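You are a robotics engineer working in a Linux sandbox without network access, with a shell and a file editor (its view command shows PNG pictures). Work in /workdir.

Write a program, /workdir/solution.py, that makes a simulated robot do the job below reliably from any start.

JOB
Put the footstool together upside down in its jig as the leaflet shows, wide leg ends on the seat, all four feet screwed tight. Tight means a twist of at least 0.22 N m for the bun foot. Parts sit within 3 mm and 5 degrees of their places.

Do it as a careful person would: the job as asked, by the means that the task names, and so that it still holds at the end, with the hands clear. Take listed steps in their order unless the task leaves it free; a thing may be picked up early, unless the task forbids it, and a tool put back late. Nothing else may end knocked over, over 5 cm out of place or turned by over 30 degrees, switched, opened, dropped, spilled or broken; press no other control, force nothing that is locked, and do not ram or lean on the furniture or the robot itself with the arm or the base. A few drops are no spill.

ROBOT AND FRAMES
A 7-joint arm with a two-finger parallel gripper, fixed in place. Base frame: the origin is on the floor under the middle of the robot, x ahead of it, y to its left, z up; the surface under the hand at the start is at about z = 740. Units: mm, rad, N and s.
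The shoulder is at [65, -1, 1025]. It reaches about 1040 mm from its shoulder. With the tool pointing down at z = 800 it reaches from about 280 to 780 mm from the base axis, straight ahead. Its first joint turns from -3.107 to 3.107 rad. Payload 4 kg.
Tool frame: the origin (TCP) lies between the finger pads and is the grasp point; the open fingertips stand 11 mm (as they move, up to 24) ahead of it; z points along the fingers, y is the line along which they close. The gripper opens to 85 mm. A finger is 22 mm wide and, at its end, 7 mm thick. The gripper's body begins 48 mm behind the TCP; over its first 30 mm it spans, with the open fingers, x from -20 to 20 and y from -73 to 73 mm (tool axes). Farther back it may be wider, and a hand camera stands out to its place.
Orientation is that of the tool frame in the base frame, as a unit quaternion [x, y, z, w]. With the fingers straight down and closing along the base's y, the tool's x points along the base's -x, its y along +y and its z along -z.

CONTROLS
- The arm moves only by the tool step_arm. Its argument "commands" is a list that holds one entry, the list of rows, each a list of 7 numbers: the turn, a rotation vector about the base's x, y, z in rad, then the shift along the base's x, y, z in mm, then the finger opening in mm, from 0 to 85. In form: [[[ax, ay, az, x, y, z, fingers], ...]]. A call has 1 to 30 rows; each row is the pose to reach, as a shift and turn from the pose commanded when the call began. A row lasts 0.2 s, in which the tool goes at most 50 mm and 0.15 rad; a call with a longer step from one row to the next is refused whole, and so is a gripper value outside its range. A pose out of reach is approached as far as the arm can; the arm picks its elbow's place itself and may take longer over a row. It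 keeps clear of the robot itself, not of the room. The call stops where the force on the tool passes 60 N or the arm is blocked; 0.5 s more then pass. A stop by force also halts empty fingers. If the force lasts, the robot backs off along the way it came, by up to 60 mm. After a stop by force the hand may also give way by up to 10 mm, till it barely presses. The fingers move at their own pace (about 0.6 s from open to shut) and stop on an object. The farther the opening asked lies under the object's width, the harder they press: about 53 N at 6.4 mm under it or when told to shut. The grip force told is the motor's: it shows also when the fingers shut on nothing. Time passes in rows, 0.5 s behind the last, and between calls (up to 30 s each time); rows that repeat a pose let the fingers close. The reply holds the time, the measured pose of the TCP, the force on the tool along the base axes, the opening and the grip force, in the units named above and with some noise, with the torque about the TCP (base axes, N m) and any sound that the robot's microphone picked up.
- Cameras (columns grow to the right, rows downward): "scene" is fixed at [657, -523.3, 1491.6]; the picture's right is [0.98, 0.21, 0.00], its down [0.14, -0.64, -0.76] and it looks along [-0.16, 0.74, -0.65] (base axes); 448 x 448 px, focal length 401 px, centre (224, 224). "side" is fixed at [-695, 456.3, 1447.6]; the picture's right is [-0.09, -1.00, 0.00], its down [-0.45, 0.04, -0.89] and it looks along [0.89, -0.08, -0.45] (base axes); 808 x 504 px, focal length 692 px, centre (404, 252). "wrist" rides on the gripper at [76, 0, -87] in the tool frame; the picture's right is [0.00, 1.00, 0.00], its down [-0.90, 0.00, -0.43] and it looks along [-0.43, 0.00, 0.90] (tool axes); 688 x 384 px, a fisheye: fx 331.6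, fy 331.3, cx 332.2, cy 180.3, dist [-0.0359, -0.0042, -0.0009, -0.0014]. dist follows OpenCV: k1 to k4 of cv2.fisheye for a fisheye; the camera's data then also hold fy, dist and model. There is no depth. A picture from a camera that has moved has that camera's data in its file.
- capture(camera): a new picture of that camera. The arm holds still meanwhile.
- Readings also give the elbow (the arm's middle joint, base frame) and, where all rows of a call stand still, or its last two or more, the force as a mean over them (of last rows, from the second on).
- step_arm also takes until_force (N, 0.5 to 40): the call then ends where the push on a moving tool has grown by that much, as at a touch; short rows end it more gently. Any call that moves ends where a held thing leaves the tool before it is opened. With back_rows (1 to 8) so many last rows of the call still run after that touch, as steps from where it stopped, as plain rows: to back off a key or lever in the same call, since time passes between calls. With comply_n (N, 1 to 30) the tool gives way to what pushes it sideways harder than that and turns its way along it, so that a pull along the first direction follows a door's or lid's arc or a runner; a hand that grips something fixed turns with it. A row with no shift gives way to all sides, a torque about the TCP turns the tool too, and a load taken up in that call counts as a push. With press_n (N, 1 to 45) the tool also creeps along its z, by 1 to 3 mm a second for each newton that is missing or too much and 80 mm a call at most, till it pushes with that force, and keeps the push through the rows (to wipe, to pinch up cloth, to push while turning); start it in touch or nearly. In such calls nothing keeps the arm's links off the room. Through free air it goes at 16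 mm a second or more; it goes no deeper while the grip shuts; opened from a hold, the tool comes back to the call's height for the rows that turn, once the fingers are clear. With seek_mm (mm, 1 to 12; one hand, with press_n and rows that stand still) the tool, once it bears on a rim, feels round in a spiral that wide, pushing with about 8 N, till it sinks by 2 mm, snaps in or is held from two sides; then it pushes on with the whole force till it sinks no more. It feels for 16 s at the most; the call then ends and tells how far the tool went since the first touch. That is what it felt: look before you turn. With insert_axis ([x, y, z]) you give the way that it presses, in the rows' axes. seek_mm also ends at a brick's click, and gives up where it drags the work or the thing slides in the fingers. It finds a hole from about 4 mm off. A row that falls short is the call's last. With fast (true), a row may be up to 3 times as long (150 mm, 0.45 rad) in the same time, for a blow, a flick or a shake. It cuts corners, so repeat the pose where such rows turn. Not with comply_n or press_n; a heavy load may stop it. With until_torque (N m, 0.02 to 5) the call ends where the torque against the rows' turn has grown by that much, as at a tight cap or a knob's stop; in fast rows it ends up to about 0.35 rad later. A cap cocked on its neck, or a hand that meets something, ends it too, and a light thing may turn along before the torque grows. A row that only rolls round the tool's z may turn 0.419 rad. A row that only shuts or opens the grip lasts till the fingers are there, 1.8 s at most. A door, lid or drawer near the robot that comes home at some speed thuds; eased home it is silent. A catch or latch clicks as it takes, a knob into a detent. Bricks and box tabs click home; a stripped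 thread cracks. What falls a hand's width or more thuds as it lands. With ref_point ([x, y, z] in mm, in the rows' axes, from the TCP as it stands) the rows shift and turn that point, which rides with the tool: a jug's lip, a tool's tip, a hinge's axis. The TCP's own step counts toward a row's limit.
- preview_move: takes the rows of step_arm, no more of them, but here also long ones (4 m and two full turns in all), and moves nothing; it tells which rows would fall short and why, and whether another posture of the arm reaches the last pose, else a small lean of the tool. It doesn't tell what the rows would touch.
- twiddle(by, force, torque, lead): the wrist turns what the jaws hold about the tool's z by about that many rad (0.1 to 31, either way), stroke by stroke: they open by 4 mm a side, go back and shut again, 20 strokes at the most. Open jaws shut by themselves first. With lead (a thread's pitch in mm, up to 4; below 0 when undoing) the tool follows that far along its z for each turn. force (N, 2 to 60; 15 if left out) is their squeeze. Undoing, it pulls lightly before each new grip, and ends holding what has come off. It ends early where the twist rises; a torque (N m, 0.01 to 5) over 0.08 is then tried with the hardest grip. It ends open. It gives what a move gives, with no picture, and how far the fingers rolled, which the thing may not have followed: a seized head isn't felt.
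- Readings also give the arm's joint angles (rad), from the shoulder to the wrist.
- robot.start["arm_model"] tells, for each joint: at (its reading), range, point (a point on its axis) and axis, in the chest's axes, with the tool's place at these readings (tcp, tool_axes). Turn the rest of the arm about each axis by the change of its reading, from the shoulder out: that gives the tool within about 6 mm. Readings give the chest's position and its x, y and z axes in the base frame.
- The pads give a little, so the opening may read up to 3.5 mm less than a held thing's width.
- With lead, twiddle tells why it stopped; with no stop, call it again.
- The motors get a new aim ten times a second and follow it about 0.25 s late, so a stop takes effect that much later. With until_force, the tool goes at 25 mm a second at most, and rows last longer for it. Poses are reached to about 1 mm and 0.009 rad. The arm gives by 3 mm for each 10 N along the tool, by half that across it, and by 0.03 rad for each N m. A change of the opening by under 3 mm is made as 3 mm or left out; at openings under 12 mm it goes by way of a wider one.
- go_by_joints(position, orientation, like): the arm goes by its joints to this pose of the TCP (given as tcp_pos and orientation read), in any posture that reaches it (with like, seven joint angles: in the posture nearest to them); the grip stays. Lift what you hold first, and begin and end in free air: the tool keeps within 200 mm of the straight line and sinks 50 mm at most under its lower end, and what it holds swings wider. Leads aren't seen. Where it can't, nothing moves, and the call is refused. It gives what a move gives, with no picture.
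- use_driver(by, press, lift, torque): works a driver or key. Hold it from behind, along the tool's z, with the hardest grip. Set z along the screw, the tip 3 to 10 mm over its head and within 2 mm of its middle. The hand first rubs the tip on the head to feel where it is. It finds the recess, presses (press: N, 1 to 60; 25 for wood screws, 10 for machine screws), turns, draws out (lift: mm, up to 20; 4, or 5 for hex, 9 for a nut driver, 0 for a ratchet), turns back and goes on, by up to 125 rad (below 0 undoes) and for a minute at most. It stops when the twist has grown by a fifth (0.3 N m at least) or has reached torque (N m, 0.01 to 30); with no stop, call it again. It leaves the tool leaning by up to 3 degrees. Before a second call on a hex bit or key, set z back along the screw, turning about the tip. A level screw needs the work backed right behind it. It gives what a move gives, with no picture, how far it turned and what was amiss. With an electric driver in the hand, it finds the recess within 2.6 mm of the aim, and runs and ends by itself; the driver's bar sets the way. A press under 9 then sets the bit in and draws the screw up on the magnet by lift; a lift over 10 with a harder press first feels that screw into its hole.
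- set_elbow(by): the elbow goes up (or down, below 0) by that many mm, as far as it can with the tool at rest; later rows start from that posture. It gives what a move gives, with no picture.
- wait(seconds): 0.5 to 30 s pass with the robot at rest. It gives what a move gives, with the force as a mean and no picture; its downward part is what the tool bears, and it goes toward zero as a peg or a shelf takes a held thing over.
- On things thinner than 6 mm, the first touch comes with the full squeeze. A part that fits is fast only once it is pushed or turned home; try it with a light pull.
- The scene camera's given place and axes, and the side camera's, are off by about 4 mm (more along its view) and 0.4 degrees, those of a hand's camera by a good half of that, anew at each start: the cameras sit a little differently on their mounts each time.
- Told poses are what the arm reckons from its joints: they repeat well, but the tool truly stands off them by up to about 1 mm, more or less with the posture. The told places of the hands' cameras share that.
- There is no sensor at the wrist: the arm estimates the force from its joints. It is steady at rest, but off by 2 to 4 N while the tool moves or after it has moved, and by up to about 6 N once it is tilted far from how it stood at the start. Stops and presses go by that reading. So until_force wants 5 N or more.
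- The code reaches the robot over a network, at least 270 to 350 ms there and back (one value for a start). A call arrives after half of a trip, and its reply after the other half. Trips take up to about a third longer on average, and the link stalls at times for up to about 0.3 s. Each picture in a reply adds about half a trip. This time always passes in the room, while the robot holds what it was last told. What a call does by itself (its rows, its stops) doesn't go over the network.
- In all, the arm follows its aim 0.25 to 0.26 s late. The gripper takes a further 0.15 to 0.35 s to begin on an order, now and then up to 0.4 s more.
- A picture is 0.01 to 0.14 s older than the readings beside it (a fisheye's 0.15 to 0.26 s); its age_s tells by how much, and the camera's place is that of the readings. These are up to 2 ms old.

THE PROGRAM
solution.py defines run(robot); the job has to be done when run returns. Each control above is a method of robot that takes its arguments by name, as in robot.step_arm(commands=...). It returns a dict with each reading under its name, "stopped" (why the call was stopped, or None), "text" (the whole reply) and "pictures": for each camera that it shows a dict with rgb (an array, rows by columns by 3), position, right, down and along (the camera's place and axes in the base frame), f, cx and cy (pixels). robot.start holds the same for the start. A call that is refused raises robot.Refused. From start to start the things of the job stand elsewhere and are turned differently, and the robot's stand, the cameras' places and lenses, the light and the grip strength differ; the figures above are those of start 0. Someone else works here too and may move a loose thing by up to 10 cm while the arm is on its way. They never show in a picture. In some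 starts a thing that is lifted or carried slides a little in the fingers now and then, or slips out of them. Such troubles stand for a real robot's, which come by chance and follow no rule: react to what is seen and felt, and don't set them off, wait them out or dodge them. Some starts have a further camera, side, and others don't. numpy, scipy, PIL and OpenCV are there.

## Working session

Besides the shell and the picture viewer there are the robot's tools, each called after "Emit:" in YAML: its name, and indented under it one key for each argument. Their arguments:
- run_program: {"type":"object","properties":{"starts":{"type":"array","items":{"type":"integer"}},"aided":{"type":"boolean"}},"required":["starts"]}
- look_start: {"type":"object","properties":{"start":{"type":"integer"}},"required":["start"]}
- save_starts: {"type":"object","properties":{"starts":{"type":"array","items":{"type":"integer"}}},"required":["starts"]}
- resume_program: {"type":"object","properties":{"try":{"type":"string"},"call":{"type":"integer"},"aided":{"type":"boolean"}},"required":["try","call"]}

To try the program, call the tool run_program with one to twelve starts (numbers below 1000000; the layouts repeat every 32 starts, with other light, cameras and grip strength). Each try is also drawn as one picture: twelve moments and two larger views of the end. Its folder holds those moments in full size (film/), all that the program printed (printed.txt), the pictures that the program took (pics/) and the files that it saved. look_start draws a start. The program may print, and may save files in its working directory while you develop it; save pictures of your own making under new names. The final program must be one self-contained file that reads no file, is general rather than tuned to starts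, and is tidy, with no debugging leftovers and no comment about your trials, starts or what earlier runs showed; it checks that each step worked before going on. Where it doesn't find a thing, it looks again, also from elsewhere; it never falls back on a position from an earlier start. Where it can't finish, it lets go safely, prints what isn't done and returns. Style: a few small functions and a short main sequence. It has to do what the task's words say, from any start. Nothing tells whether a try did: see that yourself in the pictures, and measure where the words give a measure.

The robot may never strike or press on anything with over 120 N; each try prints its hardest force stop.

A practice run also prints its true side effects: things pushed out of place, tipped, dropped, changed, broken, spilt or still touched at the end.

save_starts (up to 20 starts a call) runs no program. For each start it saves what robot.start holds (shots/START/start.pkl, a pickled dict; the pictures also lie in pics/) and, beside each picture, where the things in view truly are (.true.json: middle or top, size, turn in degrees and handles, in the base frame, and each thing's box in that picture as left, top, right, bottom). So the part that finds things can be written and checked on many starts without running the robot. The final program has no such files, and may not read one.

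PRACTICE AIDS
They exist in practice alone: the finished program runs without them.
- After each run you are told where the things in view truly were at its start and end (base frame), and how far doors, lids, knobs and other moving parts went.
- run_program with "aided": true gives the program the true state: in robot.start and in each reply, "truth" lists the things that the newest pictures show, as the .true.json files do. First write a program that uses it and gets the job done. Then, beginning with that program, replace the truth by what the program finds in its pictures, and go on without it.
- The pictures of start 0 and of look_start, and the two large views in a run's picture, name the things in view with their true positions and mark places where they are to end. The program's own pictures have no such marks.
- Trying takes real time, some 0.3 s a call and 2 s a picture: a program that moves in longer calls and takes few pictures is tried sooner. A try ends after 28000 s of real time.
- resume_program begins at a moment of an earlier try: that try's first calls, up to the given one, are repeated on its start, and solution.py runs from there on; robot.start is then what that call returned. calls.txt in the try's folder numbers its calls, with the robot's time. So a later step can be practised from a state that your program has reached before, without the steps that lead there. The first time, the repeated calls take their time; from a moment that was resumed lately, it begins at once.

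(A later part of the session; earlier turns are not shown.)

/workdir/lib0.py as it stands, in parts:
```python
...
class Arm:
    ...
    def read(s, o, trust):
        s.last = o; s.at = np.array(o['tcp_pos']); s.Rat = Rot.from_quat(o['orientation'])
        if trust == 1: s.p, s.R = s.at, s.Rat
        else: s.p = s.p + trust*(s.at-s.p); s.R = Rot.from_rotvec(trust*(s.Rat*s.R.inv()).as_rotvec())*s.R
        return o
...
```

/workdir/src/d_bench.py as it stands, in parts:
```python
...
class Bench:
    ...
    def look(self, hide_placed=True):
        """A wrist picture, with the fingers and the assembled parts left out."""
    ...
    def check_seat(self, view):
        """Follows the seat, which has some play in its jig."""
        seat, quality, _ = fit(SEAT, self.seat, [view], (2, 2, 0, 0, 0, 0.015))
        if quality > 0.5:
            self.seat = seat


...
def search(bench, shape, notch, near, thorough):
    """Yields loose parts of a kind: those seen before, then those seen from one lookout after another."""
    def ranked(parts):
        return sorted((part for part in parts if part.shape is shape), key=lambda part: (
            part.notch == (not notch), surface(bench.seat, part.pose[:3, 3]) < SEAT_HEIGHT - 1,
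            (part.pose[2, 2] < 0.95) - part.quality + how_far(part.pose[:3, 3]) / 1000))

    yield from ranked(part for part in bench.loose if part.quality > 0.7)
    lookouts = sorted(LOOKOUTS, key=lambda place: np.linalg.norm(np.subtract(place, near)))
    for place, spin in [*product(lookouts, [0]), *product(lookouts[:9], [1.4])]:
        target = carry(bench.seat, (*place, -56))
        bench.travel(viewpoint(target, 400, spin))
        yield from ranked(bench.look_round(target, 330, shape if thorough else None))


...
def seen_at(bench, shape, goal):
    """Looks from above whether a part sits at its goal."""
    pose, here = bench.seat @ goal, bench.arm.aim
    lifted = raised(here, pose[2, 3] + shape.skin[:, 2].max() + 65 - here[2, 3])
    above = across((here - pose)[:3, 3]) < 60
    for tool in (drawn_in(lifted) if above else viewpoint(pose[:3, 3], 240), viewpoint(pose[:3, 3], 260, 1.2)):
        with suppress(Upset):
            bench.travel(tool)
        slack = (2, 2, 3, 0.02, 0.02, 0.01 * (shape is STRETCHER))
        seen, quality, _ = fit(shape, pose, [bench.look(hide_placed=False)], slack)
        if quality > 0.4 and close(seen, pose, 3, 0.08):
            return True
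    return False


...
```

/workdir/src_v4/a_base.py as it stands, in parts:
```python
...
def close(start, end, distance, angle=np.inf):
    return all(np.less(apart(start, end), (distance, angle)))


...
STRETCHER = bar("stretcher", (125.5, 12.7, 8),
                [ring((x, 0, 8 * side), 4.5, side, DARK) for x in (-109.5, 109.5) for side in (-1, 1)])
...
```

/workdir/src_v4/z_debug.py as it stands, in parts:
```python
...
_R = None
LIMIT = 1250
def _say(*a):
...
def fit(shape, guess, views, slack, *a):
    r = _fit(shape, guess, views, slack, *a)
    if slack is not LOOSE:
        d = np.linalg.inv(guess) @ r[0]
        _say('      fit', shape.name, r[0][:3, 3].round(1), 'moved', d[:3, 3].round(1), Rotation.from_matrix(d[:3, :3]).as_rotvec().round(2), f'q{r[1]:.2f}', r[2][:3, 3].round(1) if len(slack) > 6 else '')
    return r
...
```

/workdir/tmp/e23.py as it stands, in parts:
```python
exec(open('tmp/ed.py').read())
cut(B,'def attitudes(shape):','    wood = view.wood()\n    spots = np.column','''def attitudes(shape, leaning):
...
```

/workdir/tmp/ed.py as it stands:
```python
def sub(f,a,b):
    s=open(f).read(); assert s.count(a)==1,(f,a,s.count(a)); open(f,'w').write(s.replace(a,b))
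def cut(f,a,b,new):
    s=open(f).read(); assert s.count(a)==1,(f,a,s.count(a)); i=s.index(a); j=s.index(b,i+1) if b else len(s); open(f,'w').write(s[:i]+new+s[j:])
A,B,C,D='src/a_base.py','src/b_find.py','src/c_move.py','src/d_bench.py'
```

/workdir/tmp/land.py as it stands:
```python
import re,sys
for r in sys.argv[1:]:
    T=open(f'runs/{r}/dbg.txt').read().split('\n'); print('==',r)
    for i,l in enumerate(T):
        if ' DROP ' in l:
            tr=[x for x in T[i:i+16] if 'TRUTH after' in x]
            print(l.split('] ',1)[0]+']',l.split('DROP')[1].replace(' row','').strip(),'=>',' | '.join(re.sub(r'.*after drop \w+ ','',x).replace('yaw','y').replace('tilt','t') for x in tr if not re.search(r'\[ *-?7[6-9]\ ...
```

```bash
cd /workdir && w(){ awk -F'[][ ]' -v a=$2 -v b=$3 '{n=$2+0; if (n>=a && n<=b) print}' runs/$1/dbg.txt | cut -c1-190; echo; }; w 018_start113 205 256; w 018_start107 298 322; w 018_start115 86 108
```

```text
[205 t469]    stop: stopped in row 3: the force on the tool changed by as much as was aske [452.4, 377.5, 974.8] [-0.5, 0.3, -0.1]
[206 t476]    stop: stopped in row 2: it sank and bears again, or is held from two sides;  [450.3, 377.6, 965.3] [0.5, 1.3, -1.0]
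[207 t476]       fit foot [453.2 381.1 955.7] moved [ 2.7 -0.   2.6] [ 0.01  0.03 -0.  ] q0.80 [-0.  0.  0.]
[207 t476] onto_rods [ 78.  78. 145.] -> True (0.5s)
[208 t479] slide_home [ 78.  78. 145.] -> True (0.0s)
[208 t479] install foot -> True (1.5s)
[222 t566]    stop: the twist at the wrist rose to the torque asked for [454.7, 376.9, 962.3] [-0.1, 0.5, -0.5]
[225 t570]       fit foot [454.6 382.4 947.5] moved [ 3.   1.6 -0.5] [0.01 0.02 0.  ] q0.82 
[227 t574]       fit foot [455.3 381.8 948.4] moved [3.1 0.7 0.4] [-0.01  0.01  0.  ] q0.77 
[227 t574] seen_at foot -> False (0.2s)
[227 t574] screw [ 78.  78. 145.] -> False (0.6s)
[230 t584]    stop: stopped in row 3: the torque grew by the amount asked; the commanded p [452.3, 380.6, 967.0] [-0.5, 3.9, -2.1]
[232 t595]    stop: stopped in row 11: the torque grew by the amount asked; the commanded  [452.6, 378.1, 965.7] [-0.6, 0.2, 0.7]
[236 t616]    stop: stopped in row 4: the torque grew by the amount asked; the commanded p [451.0, 382.8, 963.3] [-3.3, 1.5, -1.0]
[238 t621]    stop: stopped in row 3: the torque grew by the amount asked; the commanded p [452.3, 379.9, 964.3] [-1.7, 1.7, -0.8]
[239 t633]    stop: the twist at the wrist rose to the torque asked for [452.2, 380.0, 964.5] [-1.3, 0.4, -0.6]
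[242 t638]       fit foot [452.6 381.3 948. ] moved [0.8 2.4 0. ] [-0.    0.01 -0.  ] q0.76 
[242 t638] seen_at foot -> True (0.1s)
[242 t638] screw [ 78.  78. 145.] -> True (0.4s)
[244 t642] find_parts [454.36 268.77 808.  ] -> foot[808.  99. 766.] up1.00 q0.82 (2.8s)
[244 t642] plan_grasp foot[808.  99. 766.] up1.00 q0.82 -> lean 0.15 roll -0.00 pitch 0.15 z 12 open 66 (0.0s)
[246 t648] find_parts [454.36 268.77 808.  ] -> foot[808.  97. 766.] up1.00 q0.90 (1.0s)
[246 t648] plan_grasp foot[808.  97. 766.] up1.00 q0.90 -> lean 0.15 roll 0.00 pitch 0.15 z 12 open 66 (0.0s)
[248 t650]       fit foot [808.2  96.5 765.3] moved [ 0.5 -0.8 -0.7] [-0.    0.02  0.  ] q0.93 
[250 t653]       fit foot [811.  102.3 765.9] moved [ 4.1  4.5 -0.1] [-0.  0. -0.] q0.05 
[251 t655] close_in foot[808.  97. 766.] up1.00 q0.90 -> False (0.1s)
[253 t657] find_parts [454.36 268.77 808.  ] -> foot[746.  80. 766.] up1.00 q0.91 (1.2s)
[253 t657] plan_grasp foot[746.  80. 766.] up1.00 q0.91 -> lean 0.00 roll -0.00 pitch 0.00 z 12 open 66 (0.0s)
[255 t661] find_parts [454.36 268.77 808.  ] -> foot[746.  79. 766.] up1.00 q0.94 (0.8s)
[255 t661] plan_grasp foot[746.  79. 766.] up1.00 q0.94 -> lean 0.00 roll -0.00 pitch 0.00 z 12 open 66 (0.0s)

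[298 t729]       fit foot [485.1 414.1 948.1] moved [-0.4  0.5  0.1] [ 0.    0.02 -0.  ] q0.79 
[298 t729] seen_at foot -> True (0.1s)
[298 t729] screw [ 78.  78. 145.] -> True (0.3s)
[300 t733] find_parts [486.45 303.79 808.  ] -> foot[869. 116. 766.] up1.00 q0.90 (2.0s)
[300 t733] plan_grasp foot[869. 116. 766.] up1.00 q0.90 -> lean 0.30 roll -0.00 pitch 0.30 z 12 open 66 (0.0s)
[302 t738] find_parts [486.45 303.79 808.  ] -> foot[866. 115. 754.] up1.00 q0.71 (0.6s)
[302 t738] plan_grasp foot[866. 115. 754.] up1.00 q0.71 -> None (0.1s)
[302 t738] pick foot[869. 116. 766.] up1.00 q0.90 -> False (0.8s)
[304 t743] find_parts [486.45 303.79 808.  ] ->  (1.5s)
[307 t749] find_parts [486.45 303.79 808.  ] ->  (2.2s)
[309 t753] find_parts [486.45 303.79 808.  ] -> foot[870. 116. 766.] up1.00 q0.89 (1.6s)
[309 t753] plan_grasp foot[870. 116. 766.] up1.00 q0.89 -> lean 0.30 roll 0.00 pitch 0.30 z 18 open 66 (0.0s)
[311 t758] find_parts [486.45 303.79 808.  ] -> foot[870. 116. 766.] up1.00 q0.91 (0.8s)
[311 t758] plan_grasp foot[870. 116. 766.] up1.00 q0.91 -> lean 0.30 roll 0.00 pitch 0.30 z 12 open 66 (0.0s)
[313 t760]       fit foot [869.  115.5 764.7] moved [-0.8 -0.3 -1.3] [-0.    0.04 -0.  ] q0.95 
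[315 t763]       fit foot [869.4 115.5 765.4] moved [-0.5 -0.3 -0.6] [-0.    0.02 -0.  ] q0.88 
[317 t766]       fit foot [868.7 115.4 764.7] moved [ 0. -0. -1.] [-0.    0.03  0.  ] q0.80 [-0.1  0.   0. ]
[317 t766] close_in foot[870. 116. 766.] up1.00 q0.91 -> True (0.2s)
[317 t766] pick foot[870. 116. 766.] up1.00 q0.89 -> True (1.0s)
[319 t772]       fit foot [375.7 302.6 986.1] moved [-0.5 -0.   0.3] [-0.01  0.03 -0.  ] q0.97 [-0.1  0.   0. ]
[319 t772]       fit seat [485.3 304.1 808. ] moved [-0.6  1.   0. ] [ 0.  0. -0.] q0.95 
[321 t774]       fit foot [374.8 303.4 973.6] moved [ 0. -0.  0.] [ 0. -0. -0.] q0.98 [-0.1  0.   0. ]
[321 t774]       fit seat [485.3 304.  808. ] moved [-0.1 -0.1  0. ] [0. 0. 0.] q0.95 

[87 t152]       fit leg [ 376.5  232.7 1014.8] moved [-0.1 -0.  -0.2] [ 0. -0.  0.] q0.93 [-0.  0.  0.]
[87 t152]       fit seat [487.2 232.1 808. ] moved [ 0.1 -0.3  0. ] [0. 0. 0.] q0.98 
[89 t155]    stop: stopped in row 4: the force on the tool changed by as much as was aske [375.8, 232.5, 1052.7] [-0.3, -0.4, 0.8]
[90 t156]    stop: stopped in row 3: the force on the tool changed by as much as was aske [376.3, 233.3, 1052.6] [0.5, 0.6, 1.0]
[91 t156]       fit leg [ 375.8  231.9 1002.7] moved [-1.2 -0.   0.5] [-0.    0.03  0.  ] q0.94 [-0.1  0.   0. ]
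[93 t158]       fit leg [ 375.7  231.6 1014.8] moved [ 0.  -0.  -0.1] [-0. -0. -0.] q0.96 [-0.1  0.   0. ]
[93 t158]       fit seat [487.4 232.1 808. ] moved [ 0.1 -0.2  0. ] [ 0.  0. -0.] q0.98 
[96 t161]       fit leg [379.  233.5 992.1] moved [-0. -0. -0.] [0. 0. 0.] q0.94 [-0.1  0.   0. ]
[96 t161] onto_rods [-78.  78.  55.] -> True (0.6s)
[98 t169] slide_home [-78.  78.  55.] -> True (0.0s)
[98 t169] install leg -> True (1.6s)
[101 t174] find_parts [487.38 232.07 808.  ] -> stretcher[665.  42. 760.] up1.00 q0.91; stretcher[619.  88. 760.] up1.00 q0.80; foot[686. -25. 766.] up1.00 q0.95; foot[ 676. -145.  766.] up1
[101 t174] plan_grasp stretcher[665.  42. 760.] up1.00 q0.91 -> None (0.0s)
[103 t183] find_parts [487.38 232.07 808.  ] -> stretcher[665.  42. 760.] up1.00 q0.92; foot[686. -25. 766.] up1.00 q0.95 (3.1s)
[103 t183] pick stretcher[665.  42. 760.] up1.00 q0.91 -> False (3.1s)
[103 t183] plan_grasp stretcher[619.  88. 760.] up1.00 q0.80 -> None (0.0s)
[105 t188] find_parts [487.38 232.07 808.  ] -> stretcher[664.  41. 760.] up1.00 q0.97; stretcher[620.  88. 760.] up1.00 q0.87 N; foot[686. -26. 766.] up1.00 q0.94 (2.7s)
[105 t188] plan_grasp stretcher[620.  88. 760.] up1.00 q0.87 N -> lean 0.00 roll 0.58 pitch 0.00 z 18 open 50 (0.1s)
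[107 t193] find_parts [487.38 232.07 808.  ] -> stretcher[665.  44. 760.] up1.00 q0.91; stretcher[620.  88. 760.] up1.00 q0.90 N; foot[686. -26. 766.] up1.00 q0.95 (3.0s)
[107 t193] plan_grasp stretcher[620.  88. 760.] up1.00 q0.90 N -> lean 0.00 roll 0.58 pitch 0.00 z 18 open 50 (0.1s)
```

```bash
cd /workdir && cat > tmp/e24.py <<'EOF'
exec(open('tmp/ed.py').read())
sub(D,'''        slack = (2, 2, 3, 0.02, 0.02, 0.01 * (shape is STRETCHER))
        seen, quality, _ = fit(shape, pose, [bench.look(hide_placed=False)], slack)
        if quality > 0.4 and close(seen, pose, 3, 0.08):
''','''        view = bench.look(hide_placed=False)
        bench.check_seat(view)
        slack = (2, 2, 3, 0.02, 0.02, 0.01 * (shape is STRETCHER))
        seen, quality, _ = fit(shape, bench.seat @ goal, [view], slack)
        if quality > 0.4 and close(seen, bench.seat @ goal, 3, 0.08):
''')
sub(D,'''    """Yields loose parts of a kind: those seen before, then those seen from one lookout after another."""
''','''    """Yields loose parts of a kind: those seen before, then those seen from one lookout after another.

    A thorough search also finds parts that have fallen and lean on something.
    """
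''')
EOF
python tmp/e24.py && sed -i 's/^LIMIT = 1250/LIMIT = 2600/' src/z_debug.py && ./build.sh && awk 'length>116' src/[a-d]*.py; OMP_NUM_THREADS=1 python tmp/fake.py 10 | cut -c1-250; sed -n 24,31p runs/018_start101/calls.txt
```

```text
== layout 10 The footstool is assembled and its feet are tight.
   sim 532 calls 260 real 40 warn [] fails {'plan_grasp': 1} parks 0 z [863, 863, 863, 863, 926, 926, 948, 948, 948, 948] [True, False]
24 51.9 s step_arm
25 53.2 s step_arm
26 55.4 s step_arm
27 56.4 s step_arm
28 57.9 s go_by_joints
29 59.7 s step_arm
30 62.1 s step_arm
31 62.4 s capture
```

Emit:
resume_program:
  try: "018_start101"
  call: 29

```text
start 101: the program ran to its end; ended at 1035 s after 396 calls; force stops 0; side effects: none; picture: runs/019_start101/film.png
truly, at the start (base frame, mm): turned stool leg middle [279.0, 431.0, 807.0], turned -122.0 degrees; turned stool leg middle [418.0, 597.0, 807.0], turned 161.0 degrees; turned stool leg middle [239.0, 481.0, 807.0], turned -157.0 degrees; turned stool leg middle [383.0, 675.0, 807.0], turned 111.0 degrees; notched stretcher middle [654.0, 195.0, 760.0], turned 45.0 degrees; notched stretcher middle [700.0, 149.0, 760.0], turned 45.0 degrees; bun foot middle [718.0, 9.0, 766.0], turned 131.0 degrees; bun foot middle [649.0, -48.0, 766.0], turned -142.0 degrees; bun foot middle [774.0, 117.0, 766.0], turned -45.0 degrees; bun foot middle [898.0, 176.0, 766.0], turned -31.0 degrees; padded stool top middle [523.0, 340.0, 850.0], turned -45.0 degrees; stool jig middle [502.0, 318.0, 761.0], turned -45.0 degrees
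truly, at the end (base frame, mm): turned stool leg middle [413.0, 343.0, 863.0], turned -167.0 degrees; turned stool leg middle [522.0, 230.0, 863.0], turned 132.0 degrees; turned stool leg middle [634.0, 339.0, 863.0], turned 163.0 degrees; turned stool leg middle [524.0, 452.0, 863.0], turned 91.0 degrees; notched stretcher middle [523.0, 341.0, 926.0], turned -1.0 degrees; notched stretcher middle [524.0, 342.0, 926.0], turned 89.0 degrees; bun foot middle [522.0, 231.0, 948.0], turned 133.0 degrees; bun foot middle [525.0, 451.0, 948.0], turned -98.0 degrees; bun foot middle [634.0, 340.0, 948.0], turned -55.0 degrees; bun foot middle [413.0, 342.0, 948.0], turned -10.0 degrees; padded stool top middle [524.0, 341.0, 850.0], turned -46.0 degrees; stool jig middle [502.0, 319.0, 761.0], turned -45.0 degrees
The footstool is assembled and its feet are tight.
```

```bash
cd /workdir && grep -v -E "      fit|force on the tool changed|torque grew" runs/019_start101/dbg.txt | awk -F'[][ ]' '{n=$2+0; if (n>=125 && n<=215) print}' | cut -c1-170; cat src/z_drop.py >> solution.py
```

```text
[126 t339] find_parts [523.6 339.8 808. ] -> leg[687. 463. 795.] up-0.88 q0.81 (0.2s)
[126 t339] plan_grasp leg[687. 463. 795.] up-0.88 q0.81 -> lean 0.99 roll -0.06 pitch -1.65 z -7 open 63 (0.1s)
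[132 t348] close_in leg[687. 463. 795.] up-0.88 q0.81 -> True (0.1s)
[132 t348] pick leg[687. 464. 795.] up-0.88 q0.82 -> True (0.5s)
[135 t358] park  -> None (0.2s)
[135 t358] plan_grasp leg[330. 520. 771.] up-0.06 q1.00 -> lean 0.73 roll -0.33 pitch -0.90 z 53 open 54 (0.0s)
[137 t365] find_parts [523.6 339.8 808. ] -> leg[323. 527. 772.] up-0.10 q0.94 (0.8s)
[137 t365] plan_grasp leg[323. 527. 772.] up-0.10 q0.94 -> lean 0.77 roll -0.33 pitch -0.90 z 56 open 54 (0.0s)
[143 t374] close_in leg[323. 527. 772.] up-0.10 q0.94 -> True (0.1s)
[143 t374] pick leg[330. 520. 771.] up-0.06 q1.00 -> True (1.0s)
[144 t376]    stop: stopped in row 4: the held thing left the tool; the commanded pose is  [284.6, 487.7, 910.3] [0.0, 0.0, -0.6]
[144 t376] park UPSET the part slipped out
[148 t387] withdraw  -> None (0.0s)
[149 t388] recover  -> None (0.0s)
[154 t396] seen_at leg -> False (0.2s)
[156 t399] find_parts [522.31 339.37 808.  ] -> stretcher[701. 150. 760.] up1.00 q0.94; stretcher[655. 196. 760.] up1.00 q0.93; leg[316. 520. 772.] up0.01 q0.80; foot[776
[156 t399] plan_grasp leg[316. 520. 772.] up0.01 q0.80 -> lean 0.81 roll -0.26 pitch -0.75 z 55 open 54 (0.0s)
[158 t407] find_parts [522.31 339.37 808.  ] -> leg[314. 521. 772.] up-0.11 q0.95 (0.8s)
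[158 t407] plan_grasp leg[314. 521. 772.] up-0.11 q0.95 -> lean 0.93 roll -0.34 pitch -0.75 z 57 open 54 (0.0s)
[164 t415] close_in leg[314. 521. 772.] up-0.11 q0.95 -> True (0.1s)
[164 t415] pick leg[316. 520. 772.] up0.01 q0.80 -> True (1.0s)
[167 t429] park  -> None (0.2s)
[169 t433] REFUSED go_by_joints it found no way there; nothing moved
[171 t434] withdraw  -> None (0.1s)
[171 t434] plan_grasp leg[257. 448. 807.] up1.00 q1.00 -> lean 0.00 roll 0.00 pitch 0.00 z 49 open 54 (0.0s)
[173 t436] find_parts [522.31 339.37 808.  ] -> leg[259. 451. 807.] up1.00 q0.93 (1.1s)
[173 t436] plan_grasp leg[259. 451. 807.] up1.00 q0.93 -> lean 0.00 roll 0.00 pitch 0.00 z 49 open 54 (0.0s)
[179 t444] close_in leg[259. 451. 807.] up1.00 q0.93 -> True (0.2s)
[179 t444] pick leg[257. 448. 807.] up1.00 q1.00 -> True (1.4s)
[180 t446]    stop: stopped in row 4: the held thing left the tool; the commanded pose is  [259.1, 451.7, 1020.9] [0.3, -0.1, -2.2]
[180 t446] onto_rods UPSET the part slipped out
[183 t449] REFUSED go_by_joints it found no way there; nothing moved
[185 t451] withdraw  -> None (0.0s)
[186 t453] recover  -> None (0.0s)
[189 t458]    NOTE out of reach, approached as far as the arm can row 8 (row 8: joint 6, 7 at its end (1 is at the shoulder); short by 2.0 mm and 0.052 rad)
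[190 t458] seen_at leg -> False (0.1s)
[192 t462] REFUSED go_by_joints it found no way there; nothing moved
[194 t463] withdraw  -> None (0.0s)
[196 t465] find_parts [522.28 339.81 808.  ] -> stretcher[655. 197. 760.] up1.00 q0.92; stretcher[701. 150. 760.] up1.00 q0.92; leg[260. 446. 807.] up1.00 q0.79; foot[776
[196 t465] plan_grasp leg[260. 446. 807.] up1.00 q0.79 -> lean 0.00 roll 0.00 pitch 0.00 z 49 open 54 (0.0s)
[198 t472] find_parts [522.28 339.81 808.  ] -> leg[257. 448. 807.] up1.00 q0.94 (0.8s)
[198 t472] plan_grasp leg[257. 448. 807.] up1.00 q0.94 -> lean 0.00 roll -0.00 pitch 0.00 z 49 open 54 (0.0s)
[204 t480] close_in leg[257. 448. 807.] up1.00 q0.94 -> True (0.1s)
[204 t480] pick leg[260. 446. 807.] up1.00 q0.79 -> True (1.0s)
[211 t488] onto_rods [-78.  78.  55.] -> True (0.3s)
```

Emit:
run_program:
  starts: [133,136,139,143,145,129]
  aided: true

```text
start 133: the program ran to its end; ended at 1052 s after 578 calls; force stops 0; side effects: fs bar was dropped, not set down; fs leg was dropped, not set down; fs leg was dropped, not set down; fs bar was dropped, not set down; picture: runs/020_start133/film.png
truly, at the start (base frame, mm): turned stool leg middle [279.0, 431.0, 807.0], turned -122.0 degrees; turned stool leg middle [418.0, 597.0, 807.0], turned 161.0 degrees; turned stool leg middle [239.0, 481.0, 807.0], turned -157.0 degrees; turned stool leg middle [383.0, 675.0, 807.0], turned 111.0 degrees; notched stretcher middle [654.0, 195.0, 760.0], turned 45.0 degrees; notched stretcher middle [700.0, 149.0, 760.0], turned 45.0 degrees; bun foot middle [718.0, 9.0, 766.0], turned 131.0 degrees; bun foot middle [649.0, -48.0, 766.0], turned -142.0 degrees; bun foot middle [774.0, 117.0, 766.0], turned -45.0 degrees; bun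 foot middle [898.0, 176.0, 766.0], turned -31.0 degrees; padded stool top middle [523.0, 340.0, 850.0], turned -45.0 degrees; stool jig middle [502.0, 318.0, 761.0], turned -45.0 degrees; footstool leaflet middle [698.0, 579.0, 873.0], turned -45.0 degrees
truly, at the end (base frame, mm): turned stool leg middle [524.0, 450.0, 863.0], turned 92.0 degrees; turned stool leg middle [523.0, 229.0, 863.0], turned 134.0 degrees; turned stool leg middle [634.0, 338.0, 863.0], turned 157.0 degrees; turned stool leg middle [413.0, 340.0, 863.0], turned 36.0 degrees; notched stretcher middle [524.0, 339.0, 926.0], turned -1.0 degrees; notched stretcher middle [523.0, 339.0, 926.0], turned -90.0 degrees; bun foot middle [523.0, 229.0, 953.0], turned 115.0 degrees; bun foot middle [524.0, 450.0, 953.0], turned -100.0 degrees; bun foot middle [634.0, 339.0, 953.0], turned -53.0 degrees; bun foot middle [413.0, 340.0, 953.0], turned 7.0 degrees; padded stool top middle [524.0, 339.0, 850.0], turned -45.0 degrees; stool jig middle [502.0, 318.0, 761.0], turned -45.0 degrees
truly, parts that move: yellow air stapler magazine slide slides from 0 (shut) to 110 (open) mm: 0 at the start, 0 to 0 on the way, 0 at the end; yellow air stapler trigger turns from 0 (shut) to 14 (open) degrees: -0 at the start, -0 to -0 on the way, -0 at the end
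The footstool is assembled and its feet are tight.

start 136: the program ran to its end; ended at 2557 s after 971 calls; force stops 0; side effects: fs leg was dropped, not set down; fs bar was dropped, not set down; fs leg was dropped, not set down; picture: runs/020_start136/film.png
truly, at the start (base frame, mm): turned stool leg middle [204.0, 308.0, 807.0], turned -2.0 degrees; turned stool leg middle [343.0, 426.0, 807.0], turned -91.0 degrees; turned stool leg middle [166.0, 443.0, 807.0], turned -164.0 degrees; turned stool leg middle [423.0, 476.0, 807.0], turned -72.0 degrees; notched stretcher middle [619.0, 89.0, 760.0], turned 45.0 degrees; notched stretcher middle [665.0, 43.0, 760.0], turned 45.0 degrees; bun foot middle [622.0, -166.0, 766.0], turned -48.0 degrees; bun foot middle [644.0, -81.0, 766.0], turned 46.0 degrees; bun foot middle [786.0, -43.0, 766.0], turned 22.0 degrees; bun foot middle [845.0, 70.0, 766.0], turned -169.0 degrees; padded stool top middle [488.0, 234.0, 850.0], turned -45.0 degrees; stool jig middle [467.0, 212.0, 761.0], turned -45.0 degrees
truly, at the end (base frame, mm): turned stool leg middle [598.0, 234.0, 863.0], turned -46.0 degrees; turned stool leg middle [274.0, 556.0, 771.0], turned -29.0 degrees; turned stool leg middle [379.0, 232.0, 863.0], turned 150.0 degrees; turned stool leg middle [490.0, 124.0, 863.0], turned -109.0 degrees; notched stretcher middle [651.0, 51.0, 760.0], turned 46.0 degrees; notched stretcher middle [672.0, 35.0, 760.0], turned 46.0 degrees; bun foot middle [490.0, 123.0, 953.0], turned 39.0 degrees; bun foot middle [599.0, 235.0, 953.0], turned 84.0 degrees; bun foot middle [488.0, 344.0, 953.0], turned 44.0 degrees; bun foot middle [378.0, 233.0, 953.0], turned -139.0 degrees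; padded stool top middle [489.0, 234.0, 850.0], turned -44.0 degrees; stool jig middle [467.0, 212.0, 761.0], turned -45.0 degrees
The footstool is assembled and its feet are tight.

start 139: the program ran to its end; ended at 1626 s after 652 calls; force stops 0; side effects: fs leg was dropped, not set down; fs bar was dropped, not set down; fs leg was dropped, not set down; picture: runs/020_start139/film.png
truly, at the start (base frame, mm): turned stool leg middle [145.0, 524.0, 807.0], turned -159.0 degrees; turned stool leg middle [360.0, 636.0, 807.0], turned 73.0 degrees; turned stool leg middle [249.0, 475.0, 807.0], turned -125.0 degrees; turned stool leg middle [365.0, 522.0, 807.0], turned 92.0 degrees; notched stretcher middle [619.0, 159.0, 760.0], turned 45.0 degrees; notched stretcher middle [665.0, 113.0, 760.0], turned 45.0 degrees; bun foot middle [602.0, -47.0, 766.0], turned 165.0 degrees; bun foot middle [754.0, -25.0, 766.0], turned 129.0 degrees; bun foot middle [701.0, 21.0, 766.0], turned 10.0 degrees; bun foot middle [871.0, 116.0, 766.0], turned 80.0 degrees; padded stool top middle [488.0, 304.0, 850.0], turned -45.0 degrees; stool jig middle [467.0, 283.0, 761.0], turned -45.0 degrees
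truly, at the end (base frame, mm): turned stool leg middle [487.0, 415.0, 863.0], turned 165.0 degrees; turned stool leg middle [487.0, 195.0, 863.0], turned 158.0 degrees; turned stool leg middle [377.0, 305.0, 863.0], turned 9.0 degrees; turned stool leg middle [597.0, 304.0, 863.0], turned 62.0 degrees; notched stretcher middle [484.0, 371.0, 821.0], turned 7.0 degrees; notched stretcher middle [488.0, 304.0, 926.0], turned 0.0 degrees; bun foot middle [598.0, 304.0, 953.0], turned -161.0 degrees; bun foot middle [487.0, 415.0, 953.0], turned 170.0 degrees; bun foot middle [487.0, 194.0, 953.0], turned 49.0 degrees; bun foot middle [377.0, 305.0, 953.0], turned 167.0 degrees; padded stool top middle [487.0, 304.0, 850.0], turned -45.0 degrees; stool jig middle [467.0, 283.0, 761.0], turned -45.0 degrees; footstool leaflet middle [656.0, 512.0, 873.0], turned -46.0 degrees
The footstool is assembled and its feet are tight.

start 143: the program ran to its end; ended at 1924 s after 782 calls; force stops 0; side effects: fs foot on the floor; fs foot on the floor; fs leg was dropped, not set down; fs bar was dropped, not set down; fs leg was dropped, not set down; fs leg was dropped, not set down; picture: runs/020_start143/film.png
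truly, at the start (base frame, mm): turned stool leg middle [318.0, 569.0, 807.0], turned 123.0 degrees; turned stool leg middle [446.0, 625.0, 807.0], turned -121.0 degrees; turned stool leg middle [172.0, 525.0, 807.0], turned 47.0 degrees; turned stool leg middle [375.0, 605.0, 807.0], turned 75.0 degrees; notched stretcher middle [654.0, 195.0, 760.0], turned 45.0 degrees; notched stretcher middle [700.0, 149.0, 760.0], turned 45.0 degrees; bun foot middle [607.0, -6.0, 766.0], turned 15.0 degrees; bun foot middle [749.0, 80.0, 766.0], turned -35.0 degrees; bun foot middle [709.0, -7.0, 766.0], turned -162.0 degrees; bun foot middle [832.0, 96.0, 766.0], turned -165.0 degrees; padded stool top middle [523.0, 340.0, 850.0], turned -45.0 degrees; stool jig middle [502.0, 318.0, 761.0], turned -45.0 degrees
truly, at the end (base frame, mm): turned stool leg middle [522.0, 449.0, 863.0], turned 19.0 degrees; turned stool leg middle [413.0, 340.0, 863.0], turned -147.0 degrees; turned stool leg middle [633.0, 340.0, 863.0], turned 67.0 degrees; turned stool leg middle [522.0, 230.0, 863.0], turned 44.0 degrees; notched stretcher middle [625.0, 221.0, 765.0], turned 53.0 degrees; notched stretcher middle [524.0, 340.0, 926.0], turned 0.0 degrees; bun foot middle [-20.0, -288.0, 21.0], turned -104.0 degrees; bun foot middle [633.0, 339.0, 953.0], turned -11.0 degrees; bun foot middle [692.0, 76.0, 14.0], turned 20.0 degrees; bun foot middle [523.0, 229.0, 953.0], turned -172.0 degrees
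The footstool is assembled and its feet are tight.

start 145: the program ran to its end; ended at 2340 s after 930 calls; force stops 0; side effects: fs leg on the floor; fs bar was dropped, not set down; fs leg was dropped, not set down; fs leg was dropped, not set down; fs bar was dropped, not set down; picture: runs/020_start145/film.png
truly, at the start (base frame, mm): turned stool leg middle [179.0, 541.0, 807.0], turned -36.0 degrees; turned stool leg middle [320.0, 486.0, 807.0], turned 139.0 degrees; turned stool leg middle [120.0, 478.0, 807.0], turned -64.0 degrees; turned stool leg middle [274.0, 559.0, 807.0], turned -161.0 degrees; notched stretcher middle [583.0, 124.0, 760.0], turned 45.0 degrees; notched stretcher middle [629.0, 78.0, 760.0], turned 45.0 degrees; bun foot middle [691.0, -24.0, 766.0], turned 12.0 degrees; bun foot middle [535.0, -109.0, 766.0], turned -163.0 degrees; bun foot middle [646.0, -104.0, 766.0], turned 126.0 degrees; bun foot middle [807.0, 96.0, 766.0], turned 62.0 degrees; padded stool top middle [452.0, 269.0, 850.0], turned -45.0 degrees; stool jig middle [431.0, 248.0, 761.0], turned -45.0 degrees; footstool leaflet middle [634.0, 509.0, 873.0], turned -49.0 degrees
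truly, at the end (base frame, mm): turned stool leg middle [451.0, 377.0, 863.0], turned -71.0 degrees; turned stool leg middle [383.0, -383.0, 19.0], turned -29.0 degrees; turned stool leg middle [452.0, 156.0, 863.0], turned -133.0 degrees; turned stool leg middle [563.0, 268.0, 863.0], turned 163.0 degrees; notched stretcher middle [452.0, 268.0, 917.0], turned -180.0 degrees; notched stretcher middle [452.0, 268.0, 926.0], turned 90.0 degrees; bun foot middle [452.0, 378.0, 953.0], turned -55.0 degrees; bun foot middle [562.0, 268.0, 953.0], turned -173.0 degrees; bun foot middle [452.0, 157.0, 953.0], turned 152.0 degrees; bun foot middle [384.0, 275.0, 933.0], turned 98.0 degrees; padded stool top middle [452.0, 267.0, 850.0], turned -45.0 degrees
The footstool is assembled and its feet are tight.

start 129: the program ran to its end; ended at 1744 s after 736 calls; force stops 0; side effects: fs leg was dropped, not set down; fs leg was dropped, not set down; fs bar was dropped, not set down; fs bar was dropped, not set down; picture: runs/020_start129/film.png
truly, at the start (base frame, mm): turned stool leg middle [321.0, 127.0, 807.0], turned 28.0 degrees; turned stool leg middle [579.0, 151.0, 807.0], turned -3.0 degrees; turned stool leg middle [315.0, 240.0, 807.0], turned 116.0 degrees; turned stool leg middle [561.0, 223.0, 807.0], turned -39.0 degrees; notched stretcher middle [450.0, -325.0, 760.0], turned 0.0 degrees; notched stretcher middle [450.0, -390.0, 760.0], turned 0.0 degrees; bun foot middle [321.0, -468.0, 766.0], turned -26.0 degrees; bun foot middle [409.0, -449.0, 766.0], turned -156.0 degrees; bun foot middle [376.0, -548.0, 766.0], turned 45.0 degrees; bun foot middle [500.0, -498.0, 766.0], turned 78.0 degrees; padded stool top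 middle [460.0, -130.0, 850.0], turned -90.0 degrees; stool jig middle [430.0, -130.0, 761.0], turned -90.0 degrees; footstool leaflet middle [764.0, -155.0, 873.0], turned -80.0 degrees
truly, at the end (base frame, mm): turned stool leg middle [537.0, -208.0, 863.0], turned -30.0 degrees; turned stool leg middle [381.0, -207.0, 863.0], turned -67.0 degrees; turned stool leg middle [538.0, -51.0, 863.0], turned 93.0 degrees; turned stool leg middle [589.0, -5.0, 770.0], turned 94.0 degrees; notched stretcher middle [460.0, -129.0, 918.0], turned -45.0 degrees; notched stretcher middle [460.0, -128.0, 926.0], turned 45.0 degrees; bun foot middle [381.0, -207.0, 953.0], turned 35.0 degrees; bun foot middle [537.0, -207.0, 953.0], turned -135.0 degrees; bun foot middle [537.0, -51.0, 953.0], turned -170.0 degrees; bun foot middle [381.0, -51.0, 953.0], turned 74.0 degrees; padded stool top middle [459.0, -129.0, 850.0], turned -90.0 degrees; stool jig middle [430.0, -130.0, 761.0], turned -90.0 degrees
The footstool is assembled and its feet are tight.
```

```bash
cd /workdir && python tmp/land.py $(ls runs | grep 020_) | cut -c1-230; for r in runs/020_*; do echo == $r; grep -h -A5 "INSTALL FAILED" $r/dbg.txt | grep -E "FAILED|TRUTH" | cut -c1-150; grep -c REFUSED $r/dbg.txt; done
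```

```text
== 020_start129
[24 t49] leg 13 of 17 at [ 51.  50. 219.] => [62.  5. 55.] t 0 y -15.0 | [120. 281.  -1.] t 0 y -3.0 | [-144.  370.   -1.] t 0 y 116.0 | [102. 353.  -1.] t 0 y -39.0
[63 t114] leg 14 of 17 at [-23. -37. 219.] => [-46. -57.  55.] t 0 y -34.0 | [-145.  370.   -1.] t 0 y 116.0 | [101. 353.  -1.] t 0 y -39.0
[104 t178] leg 1 of 15 at [-145.  371.   89.] => [ 80. -79.  55.] t 0 y -30.0 | [-146.  368.   -1.] t 0 y 127.0 | [102. 353.  -1.] t 0 y -39.0
[398 t1129] stretcher 5 of 14 at [  -9. -196.  173.] => [  -4. -195.  -48.] t 0 y 0.0 | [  -8. -261.  -48.] t 180 y 0.0
[439 t1204] stretcher 7 of 13 at [   8. -181.  172.] => [  0.   1. 110.] t 5 y -44.0 | [  20. -210.  -48.] t 180 y 3.0
[481 t1274] foot 1 of 13 at [ -53. -319.   38.] => [-140. -338.  -42.] t 0 y -26.0 | [ -49. -327.  -42.] t 0 y -164.0 | [ -85. -418.  -42.] t 0 y 45.0 | [  39. -369.  -42.] t 0 y 78.0
[521 t1344] foot 7 of 15 at [ -64. -336.  178.] => [-142. -338.  -42.] t 0 y -26.0 | [-127. -300.  -42.] t 180 y 158.0 | [  38. -369.  -42.] t 0 y 78.0
[584 t1454] foot 17 of 21 at [ 89.  46. 198.] => [-127. -298.  -42.] t 180 y 157.0 | [174.  30. -54.] t 180 y -45.0
[663 t1609] foot 9 of 28 at [163. -32. 161.] => [ 189. -108.  -54.] t 180 y 81.0
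== 020_start133
[24 t48] leg 9 of 18 at [-26. 156. 238.] => [  8. 227. -37.] t 94 y -143.0 | [110. 256.  -1.] t 0 y 161.0 | [-98. 302.  -1.] t 0 y -157.0 | [141. 336.  -1.] t 0 y 111.0
[65 t118] leg 2 of 15 at [ 79. 249. 119.] => [  7. 229. -37.] t 94 y -143.0 | [ 75. 251.  -1.] t 0 y 157.0 | [140. 338.  -1.] t 0 y 111.0
[144 t238] leg 4 of 27 at [-20. 218. 161.] => [-24. 241. -37.] t 94 y -140.0 | [141. 337.  -1.] t 0 y 111.0
[202 t348] leg 4 of 16 at [ 79. 314. 198.] => [-80. -76.  55.] t 0 y 135.0 | [ 27. 532. -49.] t 94 y -31.0
[268 t480] stretcher 4 of 15 at [ -13. -195.  150.] => [ -10. -197.  -48.] t 0 y 43.0 | [ -11. -260.  -48.] t 180 y 45.0
[309 t552] stretcher 7 of 16 at [ -27. -208.  190.] => [  0.   1. 118.] t 0 y 0.0 | [ -10. -170.  -48.] t 180 y 52.0
[352 t627] foot 9 of 15 at [  55. -204.  199.] => [ -98. -370.  -42.] t 0 y 131.0 | [-187. -361.  -42.] t 0 y -142.0 | [ 110. -155.  -42.] t 180 y 3.0 | [ 147. -381.  -42.] t 0 y -31.0
[429 t768] foot 3 of 13 at [-188. -360.  118.] => [ -99. -369.  -42.] t 0 y 131.0 | [-143. -401.  -42.] t 180 y -27.0 | [ 147. -379.  -42.] t 0 y -31.0
[477 t859] foot 3 of 20 at [-139. -405.  115.] => [-104. -454.  -49.] t 30 y -169.0 | [ 151. -379.  -42.] t 0 y -31.0
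[525 t947] foot 3 of 21 at [ 120. -362.  131.] => [-80. -76. 145.] t 0 y 115.0 | [ 110. -359.  -42.] t 0 y -27.0
== 020_start136
[24 t50] leg 11 of 16 at [ 26.  81. 204.] => [47. 38. 55.] t 0 y -27.0 | [ 33. 238.  -1.] t 0 y -91.0 | [-80. 375.  -1.] t 0 y -164.0 | [125. 217.  -1.] t 0 y -72.0
[64 t113] leg 4 of 14 at [ 34. 239. 198.] => [-15. 311. -37.] t 94 y -103.0 | [-81. 376.  -1.] t 0 y -164.0 | [125. 218.  -1.] t 0 y -72.0
[103 t182] leg 4 of 19 at [-13. 311. 133.] => [ -2. 299. -37.] t 94 y -103.0 | [-79. 376.  -1.] t 0 y -164.0
[289 t498] leg 2 of 7 at [ 72. 378.  32.] => [ 76. 378. -37.] t 94 y -29.0 | [-80. 375.  -1.] t 0 y -164.0 | [-80. -80.  55.] t 0 y -109.0
[338 t604] stretcher 7 of 12 at [  -3. -127.  171.] => [ -16. -244.  -48.] t 180 y 45.0 | [  -9. -271.  -48.] t 180 y 46.0
[811 t2277] foot 1 of 14 at [-188. -376.   47.] => [-182. -377.  -42.] t 0 y -42.0 | [-112. -333.  -42.] t 0 y 46.0 | [  15. -406.  -42.] t 0 y 22.0 | [ 137. -368.  -42.] t 0 y -169.0
[853 t2361] foot 11 of 14 at [ -84. -151.  178.] => [ -40. -209.  -42.] t 0 y -15.0 | [  14. -406.  -42.] t 0 y 22.0 | [ 136. -368.  -42.] t 0 y -169.0
[893 t2428] foot 12 of 21 at [  87. -149.  219.] => [ 127. -214.  -42.] t 0 y 58.0 | [ 133. -368.  -42.] t 0 y -169.0
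[937 t2508] foot 17 of 21 at [-52.  54. 217.] => [-12.  17.  14.] t 0 y -140.0
== 020_start139
[24 t52] leg 2 of 16 at [-50. 288. 131.] => [-89. 398.  -1.] t 0 y -159.0 | [142. 327.  -1.] t 0 y 73.0 | [ -8. 364. -37.] t 94 y -168.0 | [ 66. 242.  -1.] t 0 y 92.0
[63 t121] leg 7 of 16 at [ 69. 209. 219.] => [-90. 398.  -1.] t 0 y -159.0 | [-24. 197. -37.] t 94 y 142.0 | [ -8. 364. -37.] t 94 y -168.0
[129 t245] leg 2 of 23 at [-10. 361.  82.] => [-89. 399.  -1.] t 0 y -159.0 | [  1. 379. -37.] t 94 y -169.0
[176 t343] leg 5 of 26 at [-41. 358. 145.] => [ 28. 309. -37.] t 94 y -96.0
[251 t498] stretcher 10 of 14 at [  0. -31. 173.] => [45. 51. 13.] t 90 y 7.0 | [  -8. -260.  -48.] t 180 y 45.0
[481 t1316] foot 2 of 15 at [-167. -329.   78.] => [-167. -331.  -42.] t 0 y 165.0 | [ -42. -421.  -42.] t 0 y 129.0 | [ -46. -350.  -42.] t 0 y 10.0 | [ 141. -403.  -42.] t 0 y 80.0
[523 t1395] foot 7 of 13 at [ -42. -266.  178.] => [ -43. -420.  -42.] t 0 y 129.0 | [ -42. -222.  -42.] t 0 y 31.0 | [ 140. -402.  -42.] t 0 y 80.0
[563 t1459] foot 4 of 21 at [ -62. -401.  158.] => [ -63. -402.  -42.] t 0 y 126.0 | [ 140. -402.  -42.] t 0 y 80.0
[612 t1556] foot 11 of 23 at [ 100. -189.  218.] => [ 78.  80. 145.] t 0 y 170.0 | [  96. -157.  -42.] t 0 y 98.0
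== 020_start143
[24 t49] leg 14 of 21 at [ 57. 103. 239.] => [ 19. 307.  -1.] t 0 y 123.0 | [149. 256.  -1.] t 0 y -121.0 | [-51. 108.  19.] t 95 y -72.0 | [ 84. 292.  -1.] t 0 y 75.0
[75 t139] leg 5 of 15 at [ 22. 264. 183.] => [ 24. 302.  -1.] t 0 y 122.0 | [148. 257.  -1.] t 0 y -121.0 | [ 84. 293.  -1.] t 0 y 75.0
[114 t206] leg 5 of 14 at [ 25. 303. 238.] => [ 68. 234. -37.] t 94 y -67.0 | [233. 255. -49.] t 94 y -31.0
[202 t381] leg 7 of 38 at [232. 255. 271.] => [187. 265. -44.] t 100 y 91.0 | [-80. -78.  55.] t 0 y 42.0
[274 t525] stretcher 7 of 15 at [  -9. -160.  190.] => [ -12. -157.  -43.] t 90 y 53.0 | [ -10. -261.  -48.] t 180 y 45.0
[498 t1274] foot 13 of 17 at [  63. -121.  199.] => [-187. -304.  -42.] t 0 y 16.0 | [ -25. -343.  -42.] t 0 y -35.0 | [ -68. -305. -794.] t 180 y 20.0 | [  44. -389.  -42.] t 0 y -165.0
[537 t1340] foot 11 of 17 at [ -19. -178.  200.] => [-188. -304.  -42.] t 0 y 16.0 | [ -68. -305. -794.] t 180 y 20.0 | [ -22. -281.  -42.] t 0 y 169.0
[577 t1404] foot 6 of 20 at [-185. -304.  197.] => [-827.  -59. -787.] t 90 y -104.0 | [ -66. -305. -794.] t 180 y 20.0
== 020_start145
[24 t46] leg 1 of 18 at [-88. 383.  86.] => [ -2. 387.  -1.] t 0 y -36.0 | [ 59. 249.  -1.] t 0 y 139.0 | [-87. 383.  -1.] t 0 y -65.0 | [ 78. 333.  -1.] t 0 y -161.0
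[64 t116] leg 10 of 14 at [ -9.   9. 206.] => [ -4. 386.  -1.] t 0 y -36.0 | [-11. -97.  18.] t 101 y -98.0 | [-88. 383.  -1.] t 0 y -65.0 | [ 80. -78.  55.] t 0 y 163.0
[130 t247] leg 3 of 13 at [ -3. 388. 159.] => [ -5. 387.  -1.] t 0 y -39.0 | [-501. -416. -789.] t 94 y -29.0 | [ 80. -76.  55.] t 0 y 163.0
[277 t691] stretcher 11 of 15 at [  1. -30. 191.] => [ -4. -60.   8.] t 180 y 1.0 | [  -4. -259.  -48.] t 180 y 45.0
[504 t1355] stretcher 5 of 29 at [ -79. -210.  204.] => [  1.   0. 109.] t 5 y 180.0 | [ -68. -215.  -18.] t 14 y -70.0
[693 t1835] foot 5 of 15 at [-121. -401.  158.] => [ -31. -376.  -42.] t 0 y 12.0 | [-217. -321.  -49.] t 35 y -162.0 | [-121. -400.  -42.] t 0 y 127.0 | [ 136. -370.  -42.] t 0 y 62.0
[735 t1913] foot 6 of 14 at [-104. -358.  178.] => [ -32. -375.  -42.] t 0 y 12.0 | [ -85. -307.  -42.] t 0 y 136.0 | [ 135. -370.  -42.] t 0 y 62.0
[774 t1974] foot 17 of 20 at [ 78.  78. 198.] => [196. 151. -49.] t 29 y -60.0 | [ 80. -76. 145.] t 0 y -174.0 | [ 135. -370.  -42.] t 0 y 62.0
[817 t2043] foot 16 of 21 at [-27.  30. 200.] => [ 80. -77. 145.] t 0 y -173.0 | [-42.  53. 125.] t 5 y 98.0
== runs/020_start129
[386 t1097] INSTALL FAILED leg
[387 t1097]    TRUTH failed leg [ 79. -78.  55.] tilt 0 yaw -30.0
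[387 t1097]    TRUTH failed leg [-77. -79.  55.] tilt 0 yaw -66.0
[387 t1097]    TRUTH failed leg [79. 78. 55.] tilt 0 yaw 93.0
[387 t1097]    TRUTH failed leg [131. 124. -38.] tilt 98 yaw 95.0
0
== runs/020_start133
0
== runs/020_start136
[268 t464] INSTALL FAILED leg
[269 t464]    TRUTH failed leg [ 77. -79.  55.] tilt 0 yaw -46.0
[269 t464]    TRUTH failed leg [ 69. 380. -37.] tilt 94 yaw -29.0
[269 t464]    TRUTH failed leg [-80. 375.  -1.] tilt 0 yaw -164.0
[269 t464]    TRUTH failed leg [-80. -80.  55.] tilt 0 yaw -109.0
[595 t1432] INSTALL FAILED stretcher
[596 t1432]    TRUTH failed stretcher [ -14. -244.  -48.] tilt 180 yaw 45.0
[596 t1432]    TRUTH failed stretcher [ -10. -271.  -48.] tilt 180 yaw 46.0
[801 t2252] INSTALL FAILED stretcher
[802 t2252]    TRUTH failed stretcher [ -14. -244.  -48.] tilt 180 yaw 45.0
[802 t2252]    TRUTH failed stretcher [ -10. -271.  -48.] tilt 180 yaw 46.0
0
== runs/020_start139
[471 t1298] INSTALL FAILED stretcher
[472 t1298]    TRUTH failed stretcher [45. 51. 13.] tilt 90 yaw 7.0
[472 t1298]    TRUTH failed stretcher [  1.   0. 118.] tilt 0 yaw 0.0
0
== runs/020_start143
[487 t1250] INSTALL FAILED stretcher
[488 t1250]    TRUTH failed stretcher [ -12. -155.  -43.] tilt 90 yaw 53.0
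[488 t1250]    TRUTH failed stretcher [  1.   0. 118.] tilt 0 yaw 0.0
[681 t1665] INSTALL FAILED foot
[682 t1665]    TRUTH failed foot [-828.  -58. -787.] tilt 90 yaw -104.0
[682 t1665]    TRUTH failed foot [ 77. -79. 145.] tilt 0 yaw -11.0
[682 t1665]    TRUTH failed foot [ -68. -306. -794.] tilt 180 yaw 20.0
[682 t1665]    TRUTH failed foot [-79. -79. 145.] tilt 0 yaw -172.0
[776 t1914] INSTALL FAILED foot
[777 t1914]    TRUTH failed foot [-828.  -58. -787.] tilt 90 yaw -104.0
[777 t1914]    TRUTH failed foot [ 77. -79. 145.] tilt 0 yaw -11.0
[777 t1914]    TRUTH failed foot [ -68. -306. -794.] tilt 180 yaw 20.0
[777 t1914]    TRUTH failed foot [-79. -79. 145.] tilt 0 yaw -172.0
1
== runs/020_start145
[265 t656] INSTALL FAILED leg
[266 t656]    TRUTH failed leg [78. 79. 55.] tilt 0 yaw -72.0
[266 t656]    TRUTH failed leg [-502. -417. -789.] tilt 94 yaw -29.0
[266 t656]    TRUTH failed leg [-76. -79.  55.] tilt 0 yaw -133.0
[266 t656]    TRUTH failed leg [ 81. -78.  55.] tilt 0 yaw 163.0
[924 t2326] INSTALL FAILED foot
[925 t2326]    TRUTH failed foot [ 80.  80. 145.] tilt 0 yaw -55.0
[925 t2326]    TRUTH failed foot [ 81. -76. 145.] tilt 0 yaw -173.0
[925 t2326]    TRUTH failed foot [-75. -78. 145.] tilt 0 yaw 152.0
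[925 t2326]    TRUTH failed foot [-41.  54. 125.] tilt 5 yaw 98.0
0
```

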